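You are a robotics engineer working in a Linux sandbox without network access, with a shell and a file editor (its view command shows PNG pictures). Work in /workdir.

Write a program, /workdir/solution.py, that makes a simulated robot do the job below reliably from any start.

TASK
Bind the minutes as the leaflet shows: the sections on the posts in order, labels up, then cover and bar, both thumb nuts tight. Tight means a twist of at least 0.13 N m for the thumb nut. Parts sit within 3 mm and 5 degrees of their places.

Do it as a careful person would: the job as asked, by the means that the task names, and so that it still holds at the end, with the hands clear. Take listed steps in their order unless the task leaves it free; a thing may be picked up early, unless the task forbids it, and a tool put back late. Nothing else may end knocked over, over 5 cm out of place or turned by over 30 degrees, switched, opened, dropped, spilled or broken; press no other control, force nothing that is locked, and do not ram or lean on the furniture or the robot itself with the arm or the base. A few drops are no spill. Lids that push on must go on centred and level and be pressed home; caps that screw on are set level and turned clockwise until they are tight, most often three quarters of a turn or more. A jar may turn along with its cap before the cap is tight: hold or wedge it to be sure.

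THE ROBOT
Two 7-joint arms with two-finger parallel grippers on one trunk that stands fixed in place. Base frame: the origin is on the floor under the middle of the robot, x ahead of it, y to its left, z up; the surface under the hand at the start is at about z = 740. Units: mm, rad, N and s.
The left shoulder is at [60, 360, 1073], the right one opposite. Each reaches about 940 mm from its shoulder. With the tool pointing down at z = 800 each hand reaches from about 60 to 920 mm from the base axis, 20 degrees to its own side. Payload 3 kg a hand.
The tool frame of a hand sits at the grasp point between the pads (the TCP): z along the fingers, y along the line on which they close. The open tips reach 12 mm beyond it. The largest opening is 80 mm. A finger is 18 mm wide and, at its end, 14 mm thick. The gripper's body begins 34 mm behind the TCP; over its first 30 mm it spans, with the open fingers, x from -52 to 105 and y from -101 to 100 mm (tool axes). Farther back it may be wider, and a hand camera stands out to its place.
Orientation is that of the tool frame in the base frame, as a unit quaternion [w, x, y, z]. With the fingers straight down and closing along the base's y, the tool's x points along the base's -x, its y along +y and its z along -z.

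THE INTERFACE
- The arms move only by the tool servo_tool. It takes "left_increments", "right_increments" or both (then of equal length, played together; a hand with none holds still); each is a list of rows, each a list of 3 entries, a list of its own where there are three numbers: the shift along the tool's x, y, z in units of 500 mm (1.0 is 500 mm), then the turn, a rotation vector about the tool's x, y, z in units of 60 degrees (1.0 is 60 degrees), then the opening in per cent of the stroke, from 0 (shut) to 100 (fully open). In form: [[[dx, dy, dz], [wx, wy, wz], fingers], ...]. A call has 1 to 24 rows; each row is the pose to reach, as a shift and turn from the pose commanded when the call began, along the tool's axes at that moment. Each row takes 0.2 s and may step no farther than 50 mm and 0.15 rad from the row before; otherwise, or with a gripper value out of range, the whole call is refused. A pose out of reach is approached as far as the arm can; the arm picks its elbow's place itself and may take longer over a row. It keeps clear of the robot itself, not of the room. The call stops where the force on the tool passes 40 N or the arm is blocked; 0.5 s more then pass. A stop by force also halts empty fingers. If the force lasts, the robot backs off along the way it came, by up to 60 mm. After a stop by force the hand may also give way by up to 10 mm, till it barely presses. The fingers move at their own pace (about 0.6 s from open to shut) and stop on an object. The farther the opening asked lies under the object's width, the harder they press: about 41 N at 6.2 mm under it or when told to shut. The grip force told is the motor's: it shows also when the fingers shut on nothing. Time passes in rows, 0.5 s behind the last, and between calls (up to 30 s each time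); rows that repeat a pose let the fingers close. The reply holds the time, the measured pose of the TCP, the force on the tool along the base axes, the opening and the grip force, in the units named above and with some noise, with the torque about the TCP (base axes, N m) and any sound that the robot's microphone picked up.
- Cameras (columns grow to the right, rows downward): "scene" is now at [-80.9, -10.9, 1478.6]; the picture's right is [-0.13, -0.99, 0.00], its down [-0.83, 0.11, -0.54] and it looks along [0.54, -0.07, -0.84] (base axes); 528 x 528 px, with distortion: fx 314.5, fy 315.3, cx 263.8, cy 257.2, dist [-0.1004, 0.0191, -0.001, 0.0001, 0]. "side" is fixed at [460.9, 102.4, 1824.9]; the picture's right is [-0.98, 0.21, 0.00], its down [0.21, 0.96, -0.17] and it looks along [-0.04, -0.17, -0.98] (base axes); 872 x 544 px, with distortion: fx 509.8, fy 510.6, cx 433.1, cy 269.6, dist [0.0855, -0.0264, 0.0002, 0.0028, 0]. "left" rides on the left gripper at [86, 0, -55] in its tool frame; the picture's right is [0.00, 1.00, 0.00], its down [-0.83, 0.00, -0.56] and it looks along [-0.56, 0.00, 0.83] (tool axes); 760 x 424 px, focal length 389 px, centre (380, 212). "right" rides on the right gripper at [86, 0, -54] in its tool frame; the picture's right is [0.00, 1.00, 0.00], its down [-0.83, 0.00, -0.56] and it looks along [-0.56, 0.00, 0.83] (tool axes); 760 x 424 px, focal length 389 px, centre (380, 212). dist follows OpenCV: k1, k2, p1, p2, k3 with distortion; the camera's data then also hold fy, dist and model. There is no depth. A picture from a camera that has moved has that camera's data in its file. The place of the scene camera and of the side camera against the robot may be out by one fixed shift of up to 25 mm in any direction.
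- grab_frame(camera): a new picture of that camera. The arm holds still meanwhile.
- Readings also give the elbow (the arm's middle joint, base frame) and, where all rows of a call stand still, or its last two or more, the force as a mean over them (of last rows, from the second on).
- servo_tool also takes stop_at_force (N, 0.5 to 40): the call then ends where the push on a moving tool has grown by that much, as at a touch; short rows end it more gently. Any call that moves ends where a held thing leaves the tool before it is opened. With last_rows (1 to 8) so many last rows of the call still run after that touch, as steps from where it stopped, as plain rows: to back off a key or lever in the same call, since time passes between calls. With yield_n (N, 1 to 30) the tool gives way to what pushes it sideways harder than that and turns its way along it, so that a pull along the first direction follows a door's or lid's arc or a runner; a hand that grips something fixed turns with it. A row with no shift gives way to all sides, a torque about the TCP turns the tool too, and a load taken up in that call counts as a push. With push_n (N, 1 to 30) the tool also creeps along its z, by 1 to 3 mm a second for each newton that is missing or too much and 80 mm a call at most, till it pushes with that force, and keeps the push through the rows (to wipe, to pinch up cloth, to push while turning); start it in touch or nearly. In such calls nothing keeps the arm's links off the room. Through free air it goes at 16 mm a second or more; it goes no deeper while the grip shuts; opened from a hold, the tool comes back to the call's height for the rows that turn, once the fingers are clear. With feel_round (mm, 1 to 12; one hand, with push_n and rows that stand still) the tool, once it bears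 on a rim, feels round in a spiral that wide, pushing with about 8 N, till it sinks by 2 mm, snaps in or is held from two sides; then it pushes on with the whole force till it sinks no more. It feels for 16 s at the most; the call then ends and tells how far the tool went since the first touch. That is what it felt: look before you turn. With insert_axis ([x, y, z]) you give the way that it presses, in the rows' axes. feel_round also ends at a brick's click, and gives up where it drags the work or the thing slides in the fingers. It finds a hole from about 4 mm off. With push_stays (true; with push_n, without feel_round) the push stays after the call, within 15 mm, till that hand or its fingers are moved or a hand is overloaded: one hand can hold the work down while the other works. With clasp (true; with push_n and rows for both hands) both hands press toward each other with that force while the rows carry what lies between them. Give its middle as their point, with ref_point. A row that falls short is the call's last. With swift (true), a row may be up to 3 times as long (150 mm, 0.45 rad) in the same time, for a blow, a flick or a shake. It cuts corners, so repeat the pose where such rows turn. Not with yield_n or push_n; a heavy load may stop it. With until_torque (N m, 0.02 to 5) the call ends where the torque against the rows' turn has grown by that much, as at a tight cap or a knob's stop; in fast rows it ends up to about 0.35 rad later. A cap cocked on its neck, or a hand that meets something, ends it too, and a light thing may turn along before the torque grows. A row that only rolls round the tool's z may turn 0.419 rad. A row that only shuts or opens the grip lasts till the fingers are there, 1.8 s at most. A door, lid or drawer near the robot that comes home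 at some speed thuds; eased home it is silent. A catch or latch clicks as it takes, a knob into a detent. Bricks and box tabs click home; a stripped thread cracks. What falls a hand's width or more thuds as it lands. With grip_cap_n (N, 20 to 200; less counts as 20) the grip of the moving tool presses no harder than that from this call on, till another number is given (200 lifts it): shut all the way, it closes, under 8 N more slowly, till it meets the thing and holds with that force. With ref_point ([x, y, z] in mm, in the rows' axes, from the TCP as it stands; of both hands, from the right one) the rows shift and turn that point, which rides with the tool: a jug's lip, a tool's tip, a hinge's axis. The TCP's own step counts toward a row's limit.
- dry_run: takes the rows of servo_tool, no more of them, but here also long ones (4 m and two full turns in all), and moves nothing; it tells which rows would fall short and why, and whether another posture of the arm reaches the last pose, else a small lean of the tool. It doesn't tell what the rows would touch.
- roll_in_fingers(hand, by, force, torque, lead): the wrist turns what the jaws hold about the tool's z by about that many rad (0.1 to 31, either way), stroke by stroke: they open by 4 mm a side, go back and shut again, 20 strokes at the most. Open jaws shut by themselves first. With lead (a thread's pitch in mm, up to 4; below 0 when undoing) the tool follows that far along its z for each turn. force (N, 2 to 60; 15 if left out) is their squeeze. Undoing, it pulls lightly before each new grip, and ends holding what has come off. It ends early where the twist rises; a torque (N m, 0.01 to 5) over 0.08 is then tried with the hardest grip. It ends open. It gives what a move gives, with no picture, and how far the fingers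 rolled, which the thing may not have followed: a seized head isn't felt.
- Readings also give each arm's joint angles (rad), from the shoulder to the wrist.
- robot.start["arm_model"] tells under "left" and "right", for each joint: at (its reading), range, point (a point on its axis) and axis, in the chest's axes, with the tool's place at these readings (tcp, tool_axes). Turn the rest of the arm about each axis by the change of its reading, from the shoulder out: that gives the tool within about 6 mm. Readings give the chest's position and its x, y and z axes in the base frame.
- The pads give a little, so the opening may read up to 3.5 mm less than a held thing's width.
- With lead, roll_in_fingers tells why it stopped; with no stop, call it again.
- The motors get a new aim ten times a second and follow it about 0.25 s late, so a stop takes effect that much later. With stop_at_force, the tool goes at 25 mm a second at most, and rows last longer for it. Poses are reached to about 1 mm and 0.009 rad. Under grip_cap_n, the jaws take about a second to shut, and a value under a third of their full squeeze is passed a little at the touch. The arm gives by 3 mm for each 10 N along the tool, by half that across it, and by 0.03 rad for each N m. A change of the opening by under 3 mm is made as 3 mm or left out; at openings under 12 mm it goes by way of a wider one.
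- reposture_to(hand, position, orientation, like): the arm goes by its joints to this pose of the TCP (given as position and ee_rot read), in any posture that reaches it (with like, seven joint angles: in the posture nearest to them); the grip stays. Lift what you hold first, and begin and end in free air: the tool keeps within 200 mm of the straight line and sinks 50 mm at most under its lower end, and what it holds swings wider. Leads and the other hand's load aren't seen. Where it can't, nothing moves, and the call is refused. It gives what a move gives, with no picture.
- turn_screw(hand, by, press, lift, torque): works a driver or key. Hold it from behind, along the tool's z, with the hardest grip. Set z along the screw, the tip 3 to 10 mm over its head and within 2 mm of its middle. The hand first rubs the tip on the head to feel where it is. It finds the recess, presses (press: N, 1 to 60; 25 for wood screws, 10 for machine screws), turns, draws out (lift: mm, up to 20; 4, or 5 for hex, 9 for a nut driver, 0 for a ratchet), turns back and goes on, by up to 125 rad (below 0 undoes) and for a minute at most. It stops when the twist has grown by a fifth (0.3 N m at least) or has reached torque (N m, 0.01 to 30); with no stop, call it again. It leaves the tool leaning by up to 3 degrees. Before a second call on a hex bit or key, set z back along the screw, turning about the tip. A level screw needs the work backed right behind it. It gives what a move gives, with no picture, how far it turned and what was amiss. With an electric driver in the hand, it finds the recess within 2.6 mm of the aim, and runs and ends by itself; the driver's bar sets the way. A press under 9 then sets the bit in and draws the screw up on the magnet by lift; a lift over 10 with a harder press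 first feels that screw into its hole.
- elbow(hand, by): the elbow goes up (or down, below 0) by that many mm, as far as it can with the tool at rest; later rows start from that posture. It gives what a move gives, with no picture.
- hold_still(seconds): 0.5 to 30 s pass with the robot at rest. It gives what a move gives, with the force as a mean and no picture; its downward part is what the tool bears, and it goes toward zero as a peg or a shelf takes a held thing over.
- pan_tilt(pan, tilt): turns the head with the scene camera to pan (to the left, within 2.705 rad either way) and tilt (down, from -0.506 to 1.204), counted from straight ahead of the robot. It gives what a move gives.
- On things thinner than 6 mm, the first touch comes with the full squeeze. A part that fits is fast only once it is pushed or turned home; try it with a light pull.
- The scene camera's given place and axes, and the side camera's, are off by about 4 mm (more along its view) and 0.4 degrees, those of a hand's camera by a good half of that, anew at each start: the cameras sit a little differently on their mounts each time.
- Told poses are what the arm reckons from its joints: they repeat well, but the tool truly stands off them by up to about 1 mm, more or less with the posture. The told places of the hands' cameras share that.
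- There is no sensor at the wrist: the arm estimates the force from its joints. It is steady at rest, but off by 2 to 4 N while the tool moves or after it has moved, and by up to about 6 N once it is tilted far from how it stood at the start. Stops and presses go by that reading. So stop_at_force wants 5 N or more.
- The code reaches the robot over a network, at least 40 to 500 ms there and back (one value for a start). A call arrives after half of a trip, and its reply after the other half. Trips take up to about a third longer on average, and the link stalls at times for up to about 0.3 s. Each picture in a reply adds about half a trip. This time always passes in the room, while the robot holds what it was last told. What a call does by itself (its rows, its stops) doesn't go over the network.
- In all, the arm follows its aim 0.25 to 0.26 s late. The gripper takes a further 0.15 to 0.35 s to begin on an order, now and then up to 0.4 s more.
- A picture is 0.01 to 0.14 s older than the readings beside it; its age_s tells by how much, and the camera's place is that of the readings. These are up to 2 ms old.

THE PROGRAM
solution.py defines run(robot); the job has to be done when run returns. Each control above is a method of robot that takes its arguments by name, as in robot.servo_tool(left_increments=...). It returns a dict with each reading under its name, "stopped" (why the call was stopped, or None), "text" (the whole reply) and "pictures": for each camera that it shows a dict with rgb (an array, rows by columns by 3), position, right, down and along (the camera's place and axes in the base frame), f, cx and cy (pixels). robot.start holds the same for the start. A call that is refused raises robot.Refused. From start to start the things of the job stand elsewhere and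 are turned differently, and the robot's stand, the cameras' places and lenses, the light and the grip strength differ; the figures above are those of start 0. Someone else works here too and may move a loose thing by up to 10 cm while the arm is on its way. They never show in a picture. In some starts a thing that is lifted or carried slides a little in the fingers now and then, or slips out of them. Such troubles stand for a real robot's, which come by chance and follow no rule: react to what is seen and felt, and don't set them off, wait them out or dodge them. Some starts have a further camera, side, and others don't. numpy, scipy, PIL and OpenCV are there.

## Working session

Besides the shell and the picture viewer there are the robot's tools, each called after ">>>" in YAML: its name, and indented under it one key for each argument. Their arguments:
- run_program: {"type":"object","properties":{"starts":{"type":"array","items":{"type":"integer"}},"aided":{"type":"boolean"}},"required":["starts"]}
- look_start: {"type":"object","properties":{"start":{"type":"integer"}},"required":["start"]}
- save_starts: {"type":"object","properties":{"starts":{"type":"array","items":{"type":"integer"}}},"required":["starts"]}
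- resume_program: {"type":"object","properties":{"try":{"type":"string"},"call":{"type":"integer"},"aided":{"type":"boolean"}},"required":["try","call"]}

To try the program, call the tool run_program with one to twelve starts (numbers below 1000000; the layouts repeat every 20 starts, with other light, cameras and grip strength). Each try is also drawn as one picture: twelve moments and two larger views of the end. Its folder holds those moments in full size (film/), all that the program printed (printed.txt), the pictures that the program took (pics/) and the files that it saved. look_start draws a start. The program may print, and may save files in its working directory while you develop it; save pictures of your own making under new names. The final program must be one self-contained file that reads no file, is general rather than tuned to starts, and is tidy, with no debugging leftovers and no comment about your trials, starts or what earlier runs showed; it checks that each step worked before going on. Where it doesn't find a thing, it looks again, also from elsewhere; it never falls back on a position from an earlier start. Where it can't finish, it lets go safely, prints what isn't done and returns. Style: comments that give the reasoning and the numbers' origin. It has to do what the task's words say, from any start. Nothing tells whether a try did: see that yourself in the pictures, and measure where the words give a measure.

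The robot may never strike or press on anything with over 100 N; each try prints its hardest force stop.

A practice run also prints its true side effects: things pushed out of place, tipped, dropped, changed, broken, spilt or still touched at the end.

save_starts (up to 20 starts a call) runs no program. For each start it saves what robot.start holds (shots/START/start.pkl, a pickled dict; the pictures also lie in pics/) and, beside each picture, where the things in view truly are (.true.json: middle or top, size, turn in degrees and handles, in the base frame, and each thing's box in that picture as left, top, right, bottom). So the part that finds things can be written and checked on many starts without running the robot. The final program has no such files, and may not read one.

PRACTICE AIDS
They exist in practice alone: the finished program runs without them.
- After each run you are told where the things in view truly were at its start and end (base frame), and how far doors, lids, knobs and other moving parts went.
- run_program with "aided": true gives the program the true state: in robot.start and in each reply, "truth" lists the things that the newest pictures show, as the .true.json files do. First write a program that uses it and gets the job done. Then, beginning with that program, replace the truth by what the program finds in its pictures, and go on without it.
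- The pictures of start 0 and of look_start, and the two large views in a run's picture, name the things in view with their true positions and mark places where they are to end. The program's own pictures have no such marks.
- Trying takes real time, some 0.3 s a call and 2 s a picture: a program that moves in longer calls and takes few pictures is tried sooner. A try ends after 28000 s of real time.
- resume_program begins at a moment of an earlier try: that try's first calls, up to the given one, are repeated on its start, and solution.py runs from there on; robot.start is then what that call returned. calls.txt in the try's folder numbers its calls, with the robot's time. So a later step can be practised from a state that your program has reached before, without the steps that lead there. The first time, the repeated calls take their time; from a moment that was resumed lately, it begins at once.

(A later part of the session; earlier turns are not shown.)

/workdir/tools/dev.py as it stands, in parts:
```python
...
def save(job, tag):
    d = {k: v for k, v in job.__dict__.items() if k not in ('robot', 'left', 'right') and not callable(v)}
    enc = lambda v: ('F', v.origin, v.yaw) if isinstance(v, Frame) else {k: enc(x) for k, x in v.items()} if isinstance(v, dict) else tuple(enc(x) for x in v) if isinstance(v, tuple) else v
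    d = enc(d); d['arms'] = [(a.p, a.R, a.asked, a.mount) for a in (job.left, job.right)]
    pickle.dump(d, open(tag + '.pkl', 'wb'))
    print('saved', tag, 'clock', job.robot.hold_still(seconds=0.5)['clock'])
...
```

View /workdir/runs/097_start521/film.png

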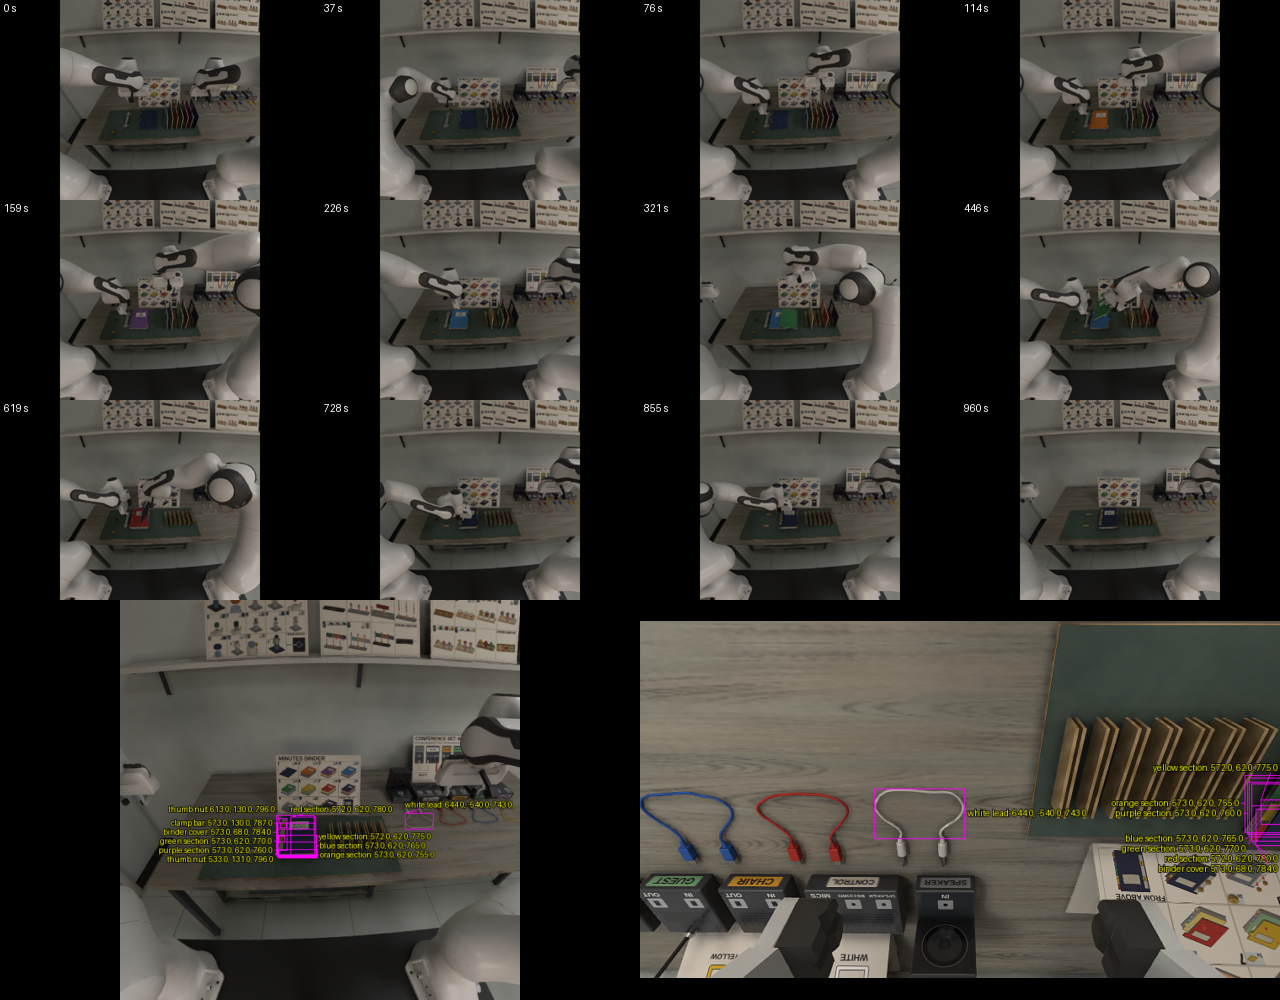

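View /workdir/runs/097_start525/film.png

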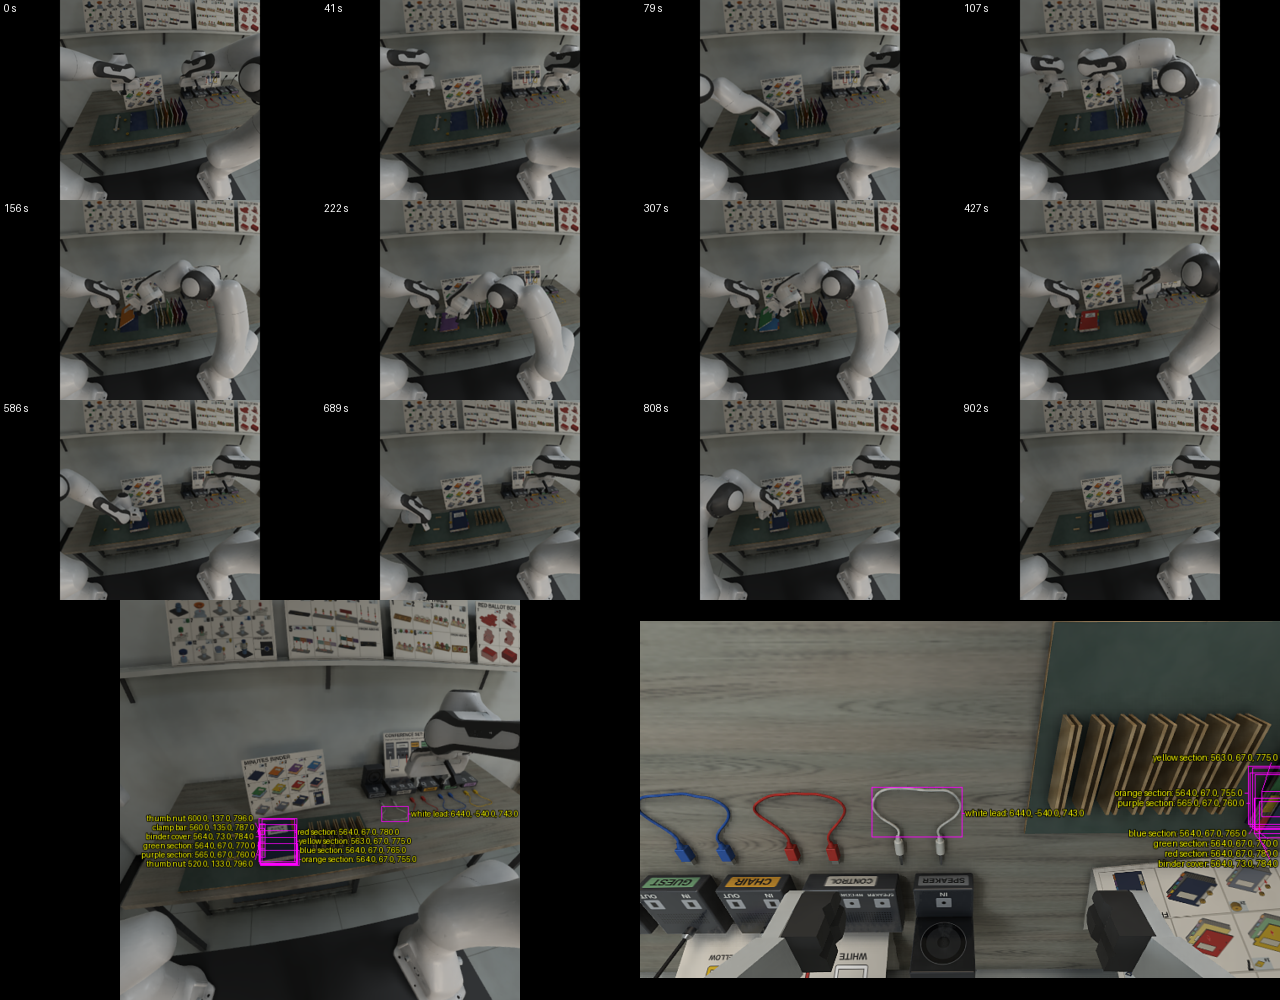

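```bash
cd /workdir; cmp solution.py runs/097_start521/solution.py && echo same; for s in 515 519 521 523 524 525; do echo "== $s"; awk '{print $4}' runs/097_start$s/calls.txt | sort | uniq -c; awk 'NF>4' runs/097_start$s/calls.txt | head; done; grep -n "^def \|^class \|    def " solution.py
```

```text
same
== 515
      2 dry_run
     24 elbow
     64 grab_frame
      2 roll_in_fingers
    293 servo_tool
== 519
      4 dry_run
     21 elbow
     90 grab_frame
      2 roll_in_fingers
    350 servo_tool
== 521
      3 dry_run
     24 elbow
    108 grab_frame
      2 roll_in_fingers
    391 servo_tool
== 523
     17 dry_run
     21 elbow
     64 grab_frame
      2 roll_in_fingers
    294 servo_tool
== 524
      6 dry_run
     21 elbow
     71 grab_frame
      2 roll_in_fingers
    313 servo_tool
== 525
      9 dry_run
     21 elbow
     71 grab_frame
      2 roll_in_fingers
    320 servo_tool
48:class Trouble(Exception):
52:class Dropped(Exception):
58:def rot(axis, degrees):
62:def unit(v):
66:def yaw_of(axes):
70:def angle_between(R0, R1):
74:class Frame:
77:    def __init__(self, origin, yaw=0.0):
81:    def at(self, x, y=0.0, z=0.0):
84:    def points(self, local):
87:    def local(self, p):
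91:def between(a, b):
98:def tint(rgb):
104:class View:
107:    def __init__(self, picture, mount=np.zeros(6)):
120:    def set_mount(self, mount):
124:    def project(self, points):
128:    def pixels_for(self, mm, point):
132:    def pixels(self):
136:    def ray(self, pixels):
140:    def on_plane(self, pixels, point, normal=Z):
144:    def sample(self, points, image=None):
157:def camera_pose(eye, target, right):
165:class Arm:
168:    def __init__(self, robot, side):
176:    def read(self, reply):
185:    def sync(self):
188:    def rows(self, poses, openings):
194:    def play(self, poses, openings=None, **options):
220:    def steps(self, way, step, turn):
232:    def follow(self, way, step=40.0, turn=0.13, settle=0, **options):
238:    def go(self, p, R=None, **options):
241:    def travel(self, p, R, height, exact=True, **options):
255:    def unwind(self, p, R):
269:    def reaches(self, p, R):
274:    def raise_elbow(self):
281:    def tilt_to(self, p, R):
290:    def lift(self, by, **options):
293:    def lift_to(self, z, **options):
296:    def fingers(self, opening, rows=2, **options):
299:    def grip(self, width, slack=2.0):
305:    def release(self, opening):
309:    def open_slowly(self):
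313:    def look(self):
320:def circle(centre, radius, axes=np.eye(3), count=48):
325:def outline(view, points, count=72):
337:def colours_at(image, pixels):
343:def outline_score(image, pixels, normals, shifts):
351:def fit_outline(image, pixels, normals, reach):
366:        def miss(s):
374:def patches(view, mask, z):
390:def hue_gaps(red, blue):
396:def coloured(red, blue, colour, level):
402:def sheet_masks(view, colour):
411:def find_spine(view, colour, z):
421:def lies_flat(view, top, colour):
424:    def colours(xs, ys):
436:def metal_masks(view):
443:def shows_strip(view, mask, frame):
450:def find_bars(view, z):
463:def find_hole(view, centre, reach_mm, radius=HOLE_R, axes=np.eye(3)):
470:def find_tip(view, top, reach_mm, stripes=None):
487:def find_stub(view, top, reach_mm):
496:def fit_nut(view, top, reach_mm):
514:def brass_spots(view, z):
521:def find_nuts(view, z):
526:def brass_near(view, point):
534:def fit_tumbled_nut(views, guess, grounds):
537:    def drawn(view, middle, collar):
546:    def centre(mask):
561:def triangulate(views, pixels):
567:def sheet_mask(view, colour, foot):
577:def sheet_rim(view, colour, foot):
585:class Silhouettes:
589:    def __init__(self, views, masks, rack, others):
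606:    def depth(self, middle, axes, size):
613:    def overlap(self, middle, axes):
617:    def fit_standing(self):
619:        def pose(x, y, z, lean, yaw):
624:        def miss(q):
638:def fit_sheet(views, rims, size):
643:    def miss(q):
653:    def solve(q):
665:def shows_label(view, middle, axes):
673:def fit_pair(view, pixels, middle, axes):
676:    def miss(q):
682:def read_leaflet(view, foot):
701:    def rows_at(turn):
711:def edge_map(view, frame, reach_x, reach_y, navy=False):
727:def find_edge(view, guess, reach_x, reach_y, navy=False):
739:def find_edges(view, guess):
755:def face_and_tab(view, edge):
785:def room(points, p, R):
791:def size_of(colour):
795:def thickness_of(colour):
799:class Bench:
802:    def __init__(self, robot):
819:    def look_from(self, arm, eye, target, right, height, **options):
824:    def park(self, arm):
829:    def board(self, x, y, z=0.0):
835:    def find_binder(self):
849:    def is_over_binder(self, point):
853:    def watch_pose(self):
857:    def feel_tips(self, P):
868:    def calibrate(self):
877:        def tips_at(q):
882:        def miss(q, height, doubt):
888:        def solve(q, height, doubt):
904:    def see_posts(self, view, reach):
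916:    def measure_posts(self, reach=5.0):
932:    def leaflet_foot(self):
936:    def read_order(self):
945:    def read_rack(self):
974:    def survey_left(self):
981:    def look_close(self, point, R):
987:    def find_bar(self):
1002:    def find_nuts(self):
1020:    def see_nut(self, view, guess):
1030:    def obstacles(self, ground, nuts, bar=None):
1033:        def grid(xs, ys, z):
1046:    def roomiest(self, point, hold, ground, others, turns):
1059:class Swing:
1064:    def __init__(self, rim, out, normal, gap):
1076:    def pose(self, rise, squeeze=0.0):
1085:class Taking(Bench):
1088:    def shift_binder(self, away):
1108:    def pinch(self, at, upright, opening=22.0):
1124:    def beside_tab(self, colour):
1129:    def see_edge(self, colour, guess):
1140:    def take_from_slot(self, colour):
1150:    def standing(self, but):
1154:    def survey_rack(self):
1164:    def find_sheet(self, colour):
1190:    def take_leaning(self, colour, foot, up, yaw):
1206:    def drag(self, middle, axes, goal, aside=0.0):
1221:    def bring_near(self, middle, axes, goal, aside=0.0):
1229:    def press_down(self, height):
1238:    def turn_on_post(self, colour, middle, axes):
1253:    def tip_up(self, swing, push, slack=15.0):
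1282:    def take_from_stack(self, colour, middle, axes, label_up):
1304:    def take_from_top(self, colour, middle, axes):
1319:    def take_fallen(self, colour, middle, axes, label_up):
1338:class Threading(Taking):
1341:    def carry(self, colour, grip):
1349:    def see_holes(self, view, mouth, axes, thickness, reach):
1359:    def hook(self, grip, thickness):
1391:    def lower(self, back):
1399:        def pose(y, z):
1411:    def is_threaded(self, colour):
1425:    def thread(self, colour, grip):
1447:    def get_ready(self):
1451:    def mend(self, colour):
1467:    def fetch(self, colour):
1473:    def bind(self, colour):
1483:    def push_home(self):
1495:class Job(Threading):
1498:    def set_down(self, spot):
1506:    def sink_on_posts(self, touch):
1523:    def see_pair(self, view, guess, find, reach):
1531:    def see_bar(self):
1547:    def draw_out(self, middle, axes, y):
1558:    def pick_bar(self, middle, axes):
1578:    def lay_bar(self):
1605:    def bar_is_on(self):
1612:    def free_spot(self, others):
1617:    def right_nut(self, aslant, guess, others):
1648:    def pick_nut(self, guess):
1672:    def put_nut_aside(self, grip):
1677:    def clear_nuts(self):
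1694:    def set_nut(self, end):
1723:    def stroke(self, axis):
1728:        def roll(*yaws):
1740:    def is_tight(self):
1748:    def screw_down(self, end, tip):
1770:    def leave_nut(self):
1774:    def see_set_nut(self, end):
1787:    def fasten(self, end):
1796:    def prepare(self):
1815:    def steps(self):
1830:    def clear_hands(self):
1840:def run(robot):
```

```bash
cd /workdir; sed -n 1085,1108p solution.py; sed -n 1425,1495p solution.py; sed -n 1578,1852p solution.py
```

```text
class Taking(Bench):
    """Getting hold of a sheet by its top edge: in the rack, or where it has fallen."""

    def shift_binder(self, away):
        """The back lies loose. Two fingertips push it by its posts till these stand `away` from
        the rack, or as near to that as the bar's rests allow. Returns whether they had to."""
        for pushes in range(3):
            P, hand, way = self.posts, self.left, self.rack.R @ Y
            distance = min(away - self.rack.local(P.origin)[1], (self.rests.origin - P.origin) @ way - 48)
            if abs(distance) < 20:
                return pushes > 0
            side = np.sign(distance)
            low, touch = self.stack - POST_H + FINGER_TIP + 12, side * (FINGER[0] / 2 + POST_R)
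            hand.asked = POST_GAP - FINGER[1]
            hand.travel(P.at(0, -touch - 8 * side, low), P.R @ ACROSS, P.origin[2] + 45)
            hand.go(P.origin + (distance - touch) * way + low * Z, self.rack.R @ ACROSS, step=8.0,
                    stop_at_force=20)
            self.posts = Frame([*(hand.p + touch * way)[:2], P.origin[2]], self.rack.yaw)
            hand.follow([(hand.p - 8 * side * way, hand.R), (hand.p - 8 * side * way + 80 * Z, hand.R)])
            hand.asked = 80.0
            self.measure_posts(8.0)
        raise Trouble("the binder does not slide")

    def pinch(self, at, upright, opening=22.0):
    def thread(self, colour, grip):
        """Takes the held sheet to the posts and threads it. Returns whether it lies on them."""
        hand = self.right
        for _ in range(3 if abs(grip[0]) < POST_GAP / 3 else 0):    # held further out, it tips off a post
            self.carry(colour, grip)
            if self.hook(grip, thickness_of(colour)):
                self.lower(TAB_HEIGHT * (grip[1] < 0))
                self.tops = [self.tops[0], colour]
                return self.is_threaded(colour)
            hand.lift(45, step=12.0)
            self.carry(colour, grip)                                # back, out of the left hand's way
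            self.measure_posts()
        # It hangs badly, or upside down: it is laid on the stack, to be taken anew.
        self.carry(colour, grip)
        P, R = self.posts, self.posts.R @ rot(X, 45) @ DOWN
        foot = P.at(grip[0], -20, self.stack - POST_H + 10)
        p = foot - (size_of(colour)[1] - grip[1]) * R[:, 2]
        hand.tilt_to(p + self.posts.R @ [0, -25, 30], R)
        hand.go(p, step=12.0, stop_at_force=10)
        self.lower(28.0)
        return False

    def get_ready(self):
        self.shift_binder(ROOM)
        self.measure_posts()

    def mend(self, colour):
        """One step with a sheet that is not where it should be. Returns whether it is on the posts."""
        self.right.release(max(self.right.opening, 22.0))
        middle, axes, label_up = self.find_sheet(colour)
        self.left.travel(*self.watch_pose(), self.floor + 260, settle=3)
        self.see_posts(self.left.look(), 12.0)
        top = self.stack + thickness_of(colour) - POST_H
        threaded = self.posts.at(0, size_of(colour)[1] / 2 - HOLE_TO_EDGE, top)
        if label_up and np.linalg.norm(middle - threaded) < 4 and axes[2, 2] > 0.999:
            return True
        grip = self.take_fallen(colour, middle, axes, label_up)
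        if grip is None:
            return False
        self.get_ready()
        return self.thread(colour, grip)

    def fetch(self, colour):
        """Takes a sheet from its slot. Returns whether it is on the posts."""
        self.get_ready()
        grip = self.take_from_slot(colour)
        return grip is not None and self.thread(colour, grip)

    def bind(self, colour):
        """A fallen sheet may take three or four steps to get back in hand, and may slip again."""
        for attempt in [self.fetch] + 16 * [self.mend]:
            with suppress(Dropped):
                if attempt(colour):
                    self.tops, self.stack = [colour], self.stack + thickness_of(colour)
                    del self.slots[colour]
                    return
        raise Trouble(f"the {colour} sheet did not go on the posts")

    def push_home(self):
        """Two fingertips push the filled binder by its spine, back to where it lay."""
        P, hand, way = self.posts, self.left, self.home.R @ Y
        distance, touch = self.home.local(P.origin)[1], POST_TO_SPINE - 2 + FINGER[0] / 2
        if distance > 10:
            hand.travel(P.at(0, touch + 10, -16), P.R @ ACROSS, P.origin[2] + 45)
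            hand.go(P.origin + (touch - distance) * way - 16 * Z, self.home.R @ ACROSS, step=8.0)
            self.posts = Frame([*(hand.p - touch * way)[:2], P.origin[2]], self.home.yaw)
            hand.follow([(hand.p + 8 * way, hand.R), (hand.p + 8 * way + 80 * Z, hand.R)])
        self.measure_posts(8.0)


class Job(Threading):
    def lay_bar(self):
        hand = self.left
        for attempt in range(10):
            if attempt:
                self.find_bar()
                self.measure_posts()
            close = self.look_close(self.posts.origin, self.posts.R @ DOWN)
            self.posts = P = self.see_pair(close, self.posts, find_tip, 3.0) or self.posts
            with suppress(Dropped):                     # a bar that slips out may fall on to the posts
                hand.asked = BAR[1] + 14
                seen = self.see_bar()
                grip = seen and self.pick_bar(*seen)
                if grip is None:
                    continue
                touch = P.at(*grip) + BAR_T * Z
                hand.travel(touch + 20 * Z, P.R @ DOWN, self.floor + LOW)
                if not self.sink_on_posts(touch):
                    self.set_down(self.rests.at(*grip))
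                    continue
                hand.release(BAR[1] + 16)
                hand.lift(50)
            hand.asked = 80.0
            if self.bar_is_on():
                self.bar = None
                return
        raise Trouble("the bar did not go on the posts")

    def bar_is_on(self):
        view = self.measure_posts()
        top = Frame(self.posts.at(0, 0, self.stack + BAR_T - POST_H), self.posts.yaw)
        return any(shows_strip(view, mask, top) for mask in metal_masks(view))

    # ------------------------------------------------------------ nuts

    def free_spot(self, others):
        """A place on the board beyond the bar's rests, away from the other nut."""
        spots = [self.rests.at(x, y, -BAR_TOP) for y in (100, 150) for x in (0, -65, 65)]
        return next(spot for spot in spots if all(np.linalg.norm(spot - top) > 60 for top in others))

    def right_nut(self, aslant, guess, others):
        """Turns a nut that lies on its top or its side by 73 degrees, collar downward; it falls on by
        itself to its side or its foot. The leans are the most that keep the camera and the body off the
        board. Where the leaning hand has no room, it carries the nut out. Returns whether it had to."""
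        hand, hold, leans = self.left, np.array([3.0, 0.0, 10.0]), {-25: 48, 48: -25, 0: 0}
        above = self.look_from(hand, guess + 180 * Z, guess, self.home.R @ X, self.floor + LOW, settle=3)
        grounds = self.floor + np.array([self.stack] if self.is_over_binder(guess) else [0, -BOARD_T])
        overlap, ground, middle, collar = fit_tumbled_nut([above, aslant], guess, grounds)
        if overlap < 0.7 or collar[2] < -0.5:
            return False
        if collar[2] > 0.5:
            turns = [(yaw, lean, 9 * (lean == 0)) for yaw in YAWS for lean in (-25, 0)]
        else:
            toward = between(middle, middle + collar).yaw - self.home.yaw
            turns = [(toward + half_turns * 180, lean, 9 * (lean == 0))
                     for half_turns in range(-2, 2) for lean in (48 if half_turns % 2 else -25, 0)]
        turns = [turn for turn in turns if YAWS[0] - 10 <= turn[0] <= YAWS[-1] + 10]
        lean, p, R = self.roomiest(middle, hold, ground, others, turns)
        hand.travel(p + 25 * Z, R, self.floor + LOW + 40)
        hand.go(p, step=5.0, settle=2, stop_at_force=10)
        if hand.grip(2 * NUT_R):
            hand.follow([(hand.p + 80 * Z, R), (hand.p + 80 * Z, self.home.R @ ACROSS)], step=15.0)
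            spot = self.free_spot(others) + (NUT_R + 1.5) * Z
            _, p, R = self.roomiest(spot, hold, self.floor, others,
                                    [(yaw, leans[lean], 0.02 * abs(yaw + 135)) for yaw in YAWS])
            hand.travel(p + 25 * Z, R, hand.p[2])
            hand.go(p, step=5.0, settle=2, stop_at_force=10)
        hand.release(2 * NUT_R + 16)
        hand.follow([(hand.p + 80 * Z, R), (hand.p + 80 * Z, self.home.R @ ACROSS)])
        return True

    def pick_nut(self, guess):
        """Takes a loose nut. Returns the way from its top to the TCP, or None."""
        hand, others = self.left, [other for other in self.nuts if other is not guess]
        turns = [(yaw, lean, 0.25 * abs(lean) + 0.01 * abs(yaw - self.nut_yaw))
                 for yaw, lean in product(YAWS, (0, -8, 8, -15, 15, 24))]
        _, _, R = self.roomiest(guess + NUT_GRIP * Z, np.zeros(3), guess[2] - NUT_H, others, turns)
        hand.asked = 2 * NUT_R + 16
        view = self.look_close(guess, R)
        top = self.see_nut(view, guess)
        turned = (top is None or self.tumbled) and self.right_nut(view, guess, others)
        if turned or top is None:
            self.nut_yaw = (self.nut_yaw - 60) % -180           # the next look is from another side
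            return None
        hand.travel(top + 20 * Z, R, hand.p[2])
        hand.go(top + NUT_GRIP * Z, step=8.0, settle=3, stop_at_force=10)
        if not hand.grip(2 * NUT_R):
            hand.release(2 * NUT_R + 16)
            return None
        grip = hand.p_now - top
        grip -= R[:, 1] * (grip @ R[:, 1])              # the closing fingers centre the nut
        self.nuts = others
        hand.lift_to(self.floor + LOW, step=15.0)
        return grip

    def put_nut_aside(self, grip):
        top = self.free_spot(self.nuts) + NUT_H * Z
        self.set_down(top + grip)
        self.nuts.append(top)

    def clear_nuts(self):
        """Moves nuts out of the back's way and from beside the bar's middle."""
        for _ in range(8):
            in_way = [top for top, (x, y, _) in zip(self.nuts, self.rests.local(self.nuts))
                      if (abs(x) < 135 and y < 0) or np.hypot(x, y) < 55]
            if not in_way:
                return
            try:
                grip = self.pick_nut(in_way[0])
                if grip is not None:
                    self.put_nut_aside(grip)
                    continue
            except Dropped:
                self.tumbled = True
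            self.find_nuts()
        raise Trouble("a thumb nut could not be moved out of the way")

    def set_nut(self, end):
        """Sets a nut on one post, where it sinks by 4.5 mm to the thread's start. Returns that tip."""
        hand = self.left
        for attempt in range(10):
            if attempt and any(self.nut_on):            # that nut hides its tip
                self.see_set_nut(1 - end)
            elif attempt:
                self.measure_posts()
            if attempt or not self.nuts:
                self.find_nuts()
            try:
                grip = self.pick_nut(self.nuts[0])
                if grip is None:
                    continue
                tip = self.posts.points(PAIR)[end]
                view = self.look_close(tip, hand.R)
                pixel, score = find_stub(view, tip, 4.0)
                tip = view.on_plane(pixel, tip)
                if score > 0.4 and not hand.go(tip + grip + (NUT_H + 12) * Z):
                    if self.sink_on_posts(tip + grip + NUT_H * Z):
                        shift = np.r_[(hand.p_now - grip - tip)[:2], 0.0]       # feeling drags the binder
                        hand.release(2 * NUT_R + 14)
                        self.nut_on[end] = True
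                        return tip + shift * (np.linalg.norm(shift) > 1.5)
                self.put_nut_aside(grip)
            except Dropped:
                self.tumbled = True
        raise Trouble("a thumb nut did not go on its post")

    def stroke(self, axis):
        """One clockwise stroke of 240 degrees about `axis`. So long a stroke keeps the loose binder
        from creeping away. Returns whether the nut was between the fingers."""
        hand = self.left

        def roll(*yaws):
            return hand.follow([(axis, self.home.R @ rot(Z, yaw) @ DOWN) for yaw in yaws], turn=0.4)
        if roll(-70, 50):
            return False
        # At 32 N the pads slip on the knurl at about 0.27 N m: well tight, and safe for the thread.
        hand.fingers(0.0, grip_cap_n=32)
        if abs(hand.opening - 2 * NUT_R) > 4 or hand.go(axis) or roll(-70, -190):
            return False
        gripped = abs(hand.opening - 2 * NUT_R) < 4
        hand.fingers(2 * NUT_R + 14)
        return gripped

    def is_tight(self):
        """Single readings of the twist are too rough, so the robot's own test tries the nut."""
        hand = self.left
        hand.go(hand.p, self.home.R @ ACROSS, turn=0.4)
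        hand.read(self.robot.roll_in_fingers(hand="left", by=1.0, force=20, torque=TIGHT + 0.04, lead=0.8))
        hand.sync()
        return "rose to the torque" in (hand.reply["stopped"] or "")

    def screw_down(self, end, tip):
        """The thread takes six and a half turns, or ten strokes; from then on the nut is tried.
        Returns False if the nut has come off."""
        hand, strokes = self.left, 0
        above = (self.stack + BAR_T + NUT_H + 4.5 - POST_H) * Z     # the pads hold the nut all the way down
        hand.go(tip + above, self.home.R @ ACROSS, step=5.0)
        for _ in range(20):
            if self.stroke(tip + above):
                strokes += 1
                if strokes >= 10 and self.is_tight():
                    self.leave_nut()
                    return True
            else:
                hand.release(2 * NUT_R + 24)
                self.leave_nut()
                tip = self.see_set_nut(end)
                if tip is None:
                    return False
                hand.asked = 2 * NUT_R + 14
                hand.travel(tip + above, self.home.R @ ACROSS, self.floor + LOW, step=15.0)
        raise Trouble("a thumb nut did not get tight")

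    def leave_nut(self):
        hand = self.left
        hand.follow([(hand.p + 50 * Z, hand.R), (hand.p + 50 * Z, self.home.R @ ACROSS)], grip_cap_n=200)

    def see_set_nut(self, end):
        """Finds the binder anew, then the nut on one of its posts. Returns that post's tip, or None."""
        self.find_binder()
        tip = self.posts.points(PAIR)[end]
        top = tip + 6 * Z                               # halfway between a loose nut's top and a tight one's
        for eye in ([0, 0, 150], [-30, 0, 180]):
            view = self.look_from(self.left, top + eye, top, self.posts.R @ Y, self.floor + 200, settle=3)
            seen, score = fit_nut(view, top, 12.0)
            if score > 0.25:
                self.posts = Frame(self.posts.origin + seen - top, self.posts.yaw)
                return tip + seen - top
        return None

    def fasten(self, end):
        for _ in range(3):
            if self.screw_down(end, self.set_nut(end)):
                return
            self.nut_on[end], self.nuts, self.tumbled = False, [], True
        raise Trouble("a thumb nut does not stay on its post")

    # ------------------------------------------------------------ all of it

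    def prepare(self):
        self.left.fingers(80.0)
        for _ in range(3):
            self.find_binder()
            if self.calibrate():
                break
        else:
            raise Trouble("the posts could not be measured")
        self.home = self.posts
        order = self.read_order()
        self.find_bar()
        self.rests = self.bar
        self.find_nuts()
        self.clear_nuts()
        self.read_rack()
        self.park(self.right)
        self.measure_posts()
        return order

    def steps(self):
        """Does the job, and yields the name of each step when it is done."""
        for colour in self.prepare():
            self.bind(colour)
        yield "the sections"
        self.bind("navy")
        self.park(self.right)
        self.push_home()
        yield "the cover"
        self.lay_bar()
        yield "the bar"
        for end, name in enumerate(("the first thumb nut", "the second thumb nut")):
            self.fasten(end)
            yield name

    def clear_hands(self):
        """Sets down what is still held where the hand is, opens, and moves both hands away."""
        for hand in (self.left, self.right):
            if hand.holding:
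                with suppress(Dropped):
                    hand.lift_to(self.floor + FINGER_TIP, step=10.0, stop_at_force=6)
            hand.release(hand.opening + 16)
            self.park(hand)


def run(robot):
    job = Job(robot)
    undone = ["the sections", "the cover", "the bar", "the first thumb nut", "the second thumb nut"]
    try:
        for step in job.steps():
            undone.remove(step)
        print("The minutes are bound and both thumb nuts are tight.")
    except Exception as why:        # whatever stops the job, the hands have to let go and clear
        print(f"Stopped: {why}. Not done: {', '.join(undone)}.")
    try:
        job.clear_hands()
    except (Trouble, robot.Refused) as why:
        print(f"The hands may not be clear: {why}.")
```

```bash
cd /workdir; for d in runs/097_start5*; do echo "$d $(ls $d/pics/*.png | wc -l) $(ls $d/pics | grep png | sed 's/.*_//' | sort | uniq -c | tr '\n' ' ') $(tail -1 $d/calls.txt)"; done; ls runs/097_start521/pics | head; cat runs/097_start521/pics/$(ls runs/097_start521/pics | grep json | sed -n 5p)
```

```text
runs/097_start515 68      57 left.png       9 right.png       1 scene.png       1 side.png  385 678.3 s servo_tool
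runs/097_start516 70      59 left.png       9 right.png       1 scene.png       1 side.png  388 784.8 s servo_tool
runs/097_start517 68      57 left.png       9 right.png       1 scene.png       1 side.png  377 730.2 s servo_tool
runs/097_start518 66      55 left.png       9 right.png       1 scene.png       1 side.png  372 703.6 s servo_tool
runs/097_start519 94      74 left.png      18 right.png       1 scene.png       1 side.png  467 839.8 s servo_tool
runs/097_start520 65      54 left.png       9 right.png       1 scene.png       1 side.png  370 698.1 s servo_tool
runs/097_start521 112      84 left.png      26 right.png       1 scene.png       1 side.png  528 959.9 s servo_tool
runs/097_start522 68      57 left.png       9 right.png       1 scene.png       1 side.png  375 726.8 s servo_tool
runs/097_start523 68      57 left.png       9 right.png       1 scene.png       1 side.png  398 752.9 s servo_tool
runs/097_start524 75      64 left.png       9 right.png       1 scene.png       1 side.png  413 717.3 s servo_tool
runs/097_start525 75      64 left.png       9 right.png       1 scene.png       1 side.png  423 901.5 s servo_tool
runs/097_start526 66      55 left.png       9 right.png       1 scene.png       1 side.png  380 740.1 s servo_tool
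000_left.json
000_left.png
000_right.json
000_right.png
000_scene.json
000_scene.png
000_side.json
000_side.png
005_left.json
005_left.png
{"position": [379.5, 79.3, 1227.9], "right": [-0.002, 1.0, 0.0017], "down": [0.9786, 0.0015, 0.2058], "along": [0.2058, 0.002, -0.9786], "f": 388.8, "cx": 380.0, "cy": 212.0, "age_s": 0.122}
```

```bash
cd /workdir; cat > tmp/sheet.py <<'E'
import sys,glob,os
from PIL import Image,ImageDraw
d,out=sys.argv[1],sys.argv[2]
lo=int(sys.argv[3]) if len(sys.argv)>3 else 1
hi=int(sys.argv[4]) if len(sys.argv)>4 else 9999
fs=[f for f in sorted(glob.glob(d+'/pics/*.png')) if lo<=int(os.path.basename(f).split('_')[0])<=hi]
W,H,C=228,127,8
im=Image.new('RGB',(W*C,H*((len(fs)+C-1)//C)))
for i,f in enumerate(fs):
    t=Image.open(f).convert('RGB').resize((W,H)).point(lambda v:min(255,int(255*(v/255)**0.75)))
    ImageDraw.Draw(t).text((2,2),os.path.basename(f)[:-4],fill=(255,255,0))
    im.paste(t,(W*(i%C),H*(i//C)))
im.save(out)
E
for s in 516 519 521 524 525; do python3 tmp/sheet.py runs/097_start$s tmp/sheet_$s.png; done; ls tmp/sheet_*
```

```text
tmp/sheet_516.png
tmp/sheet_519.png
tmp/sheet_521.png
tmp/sheet_524.png
tmp/sheet_525.png
```

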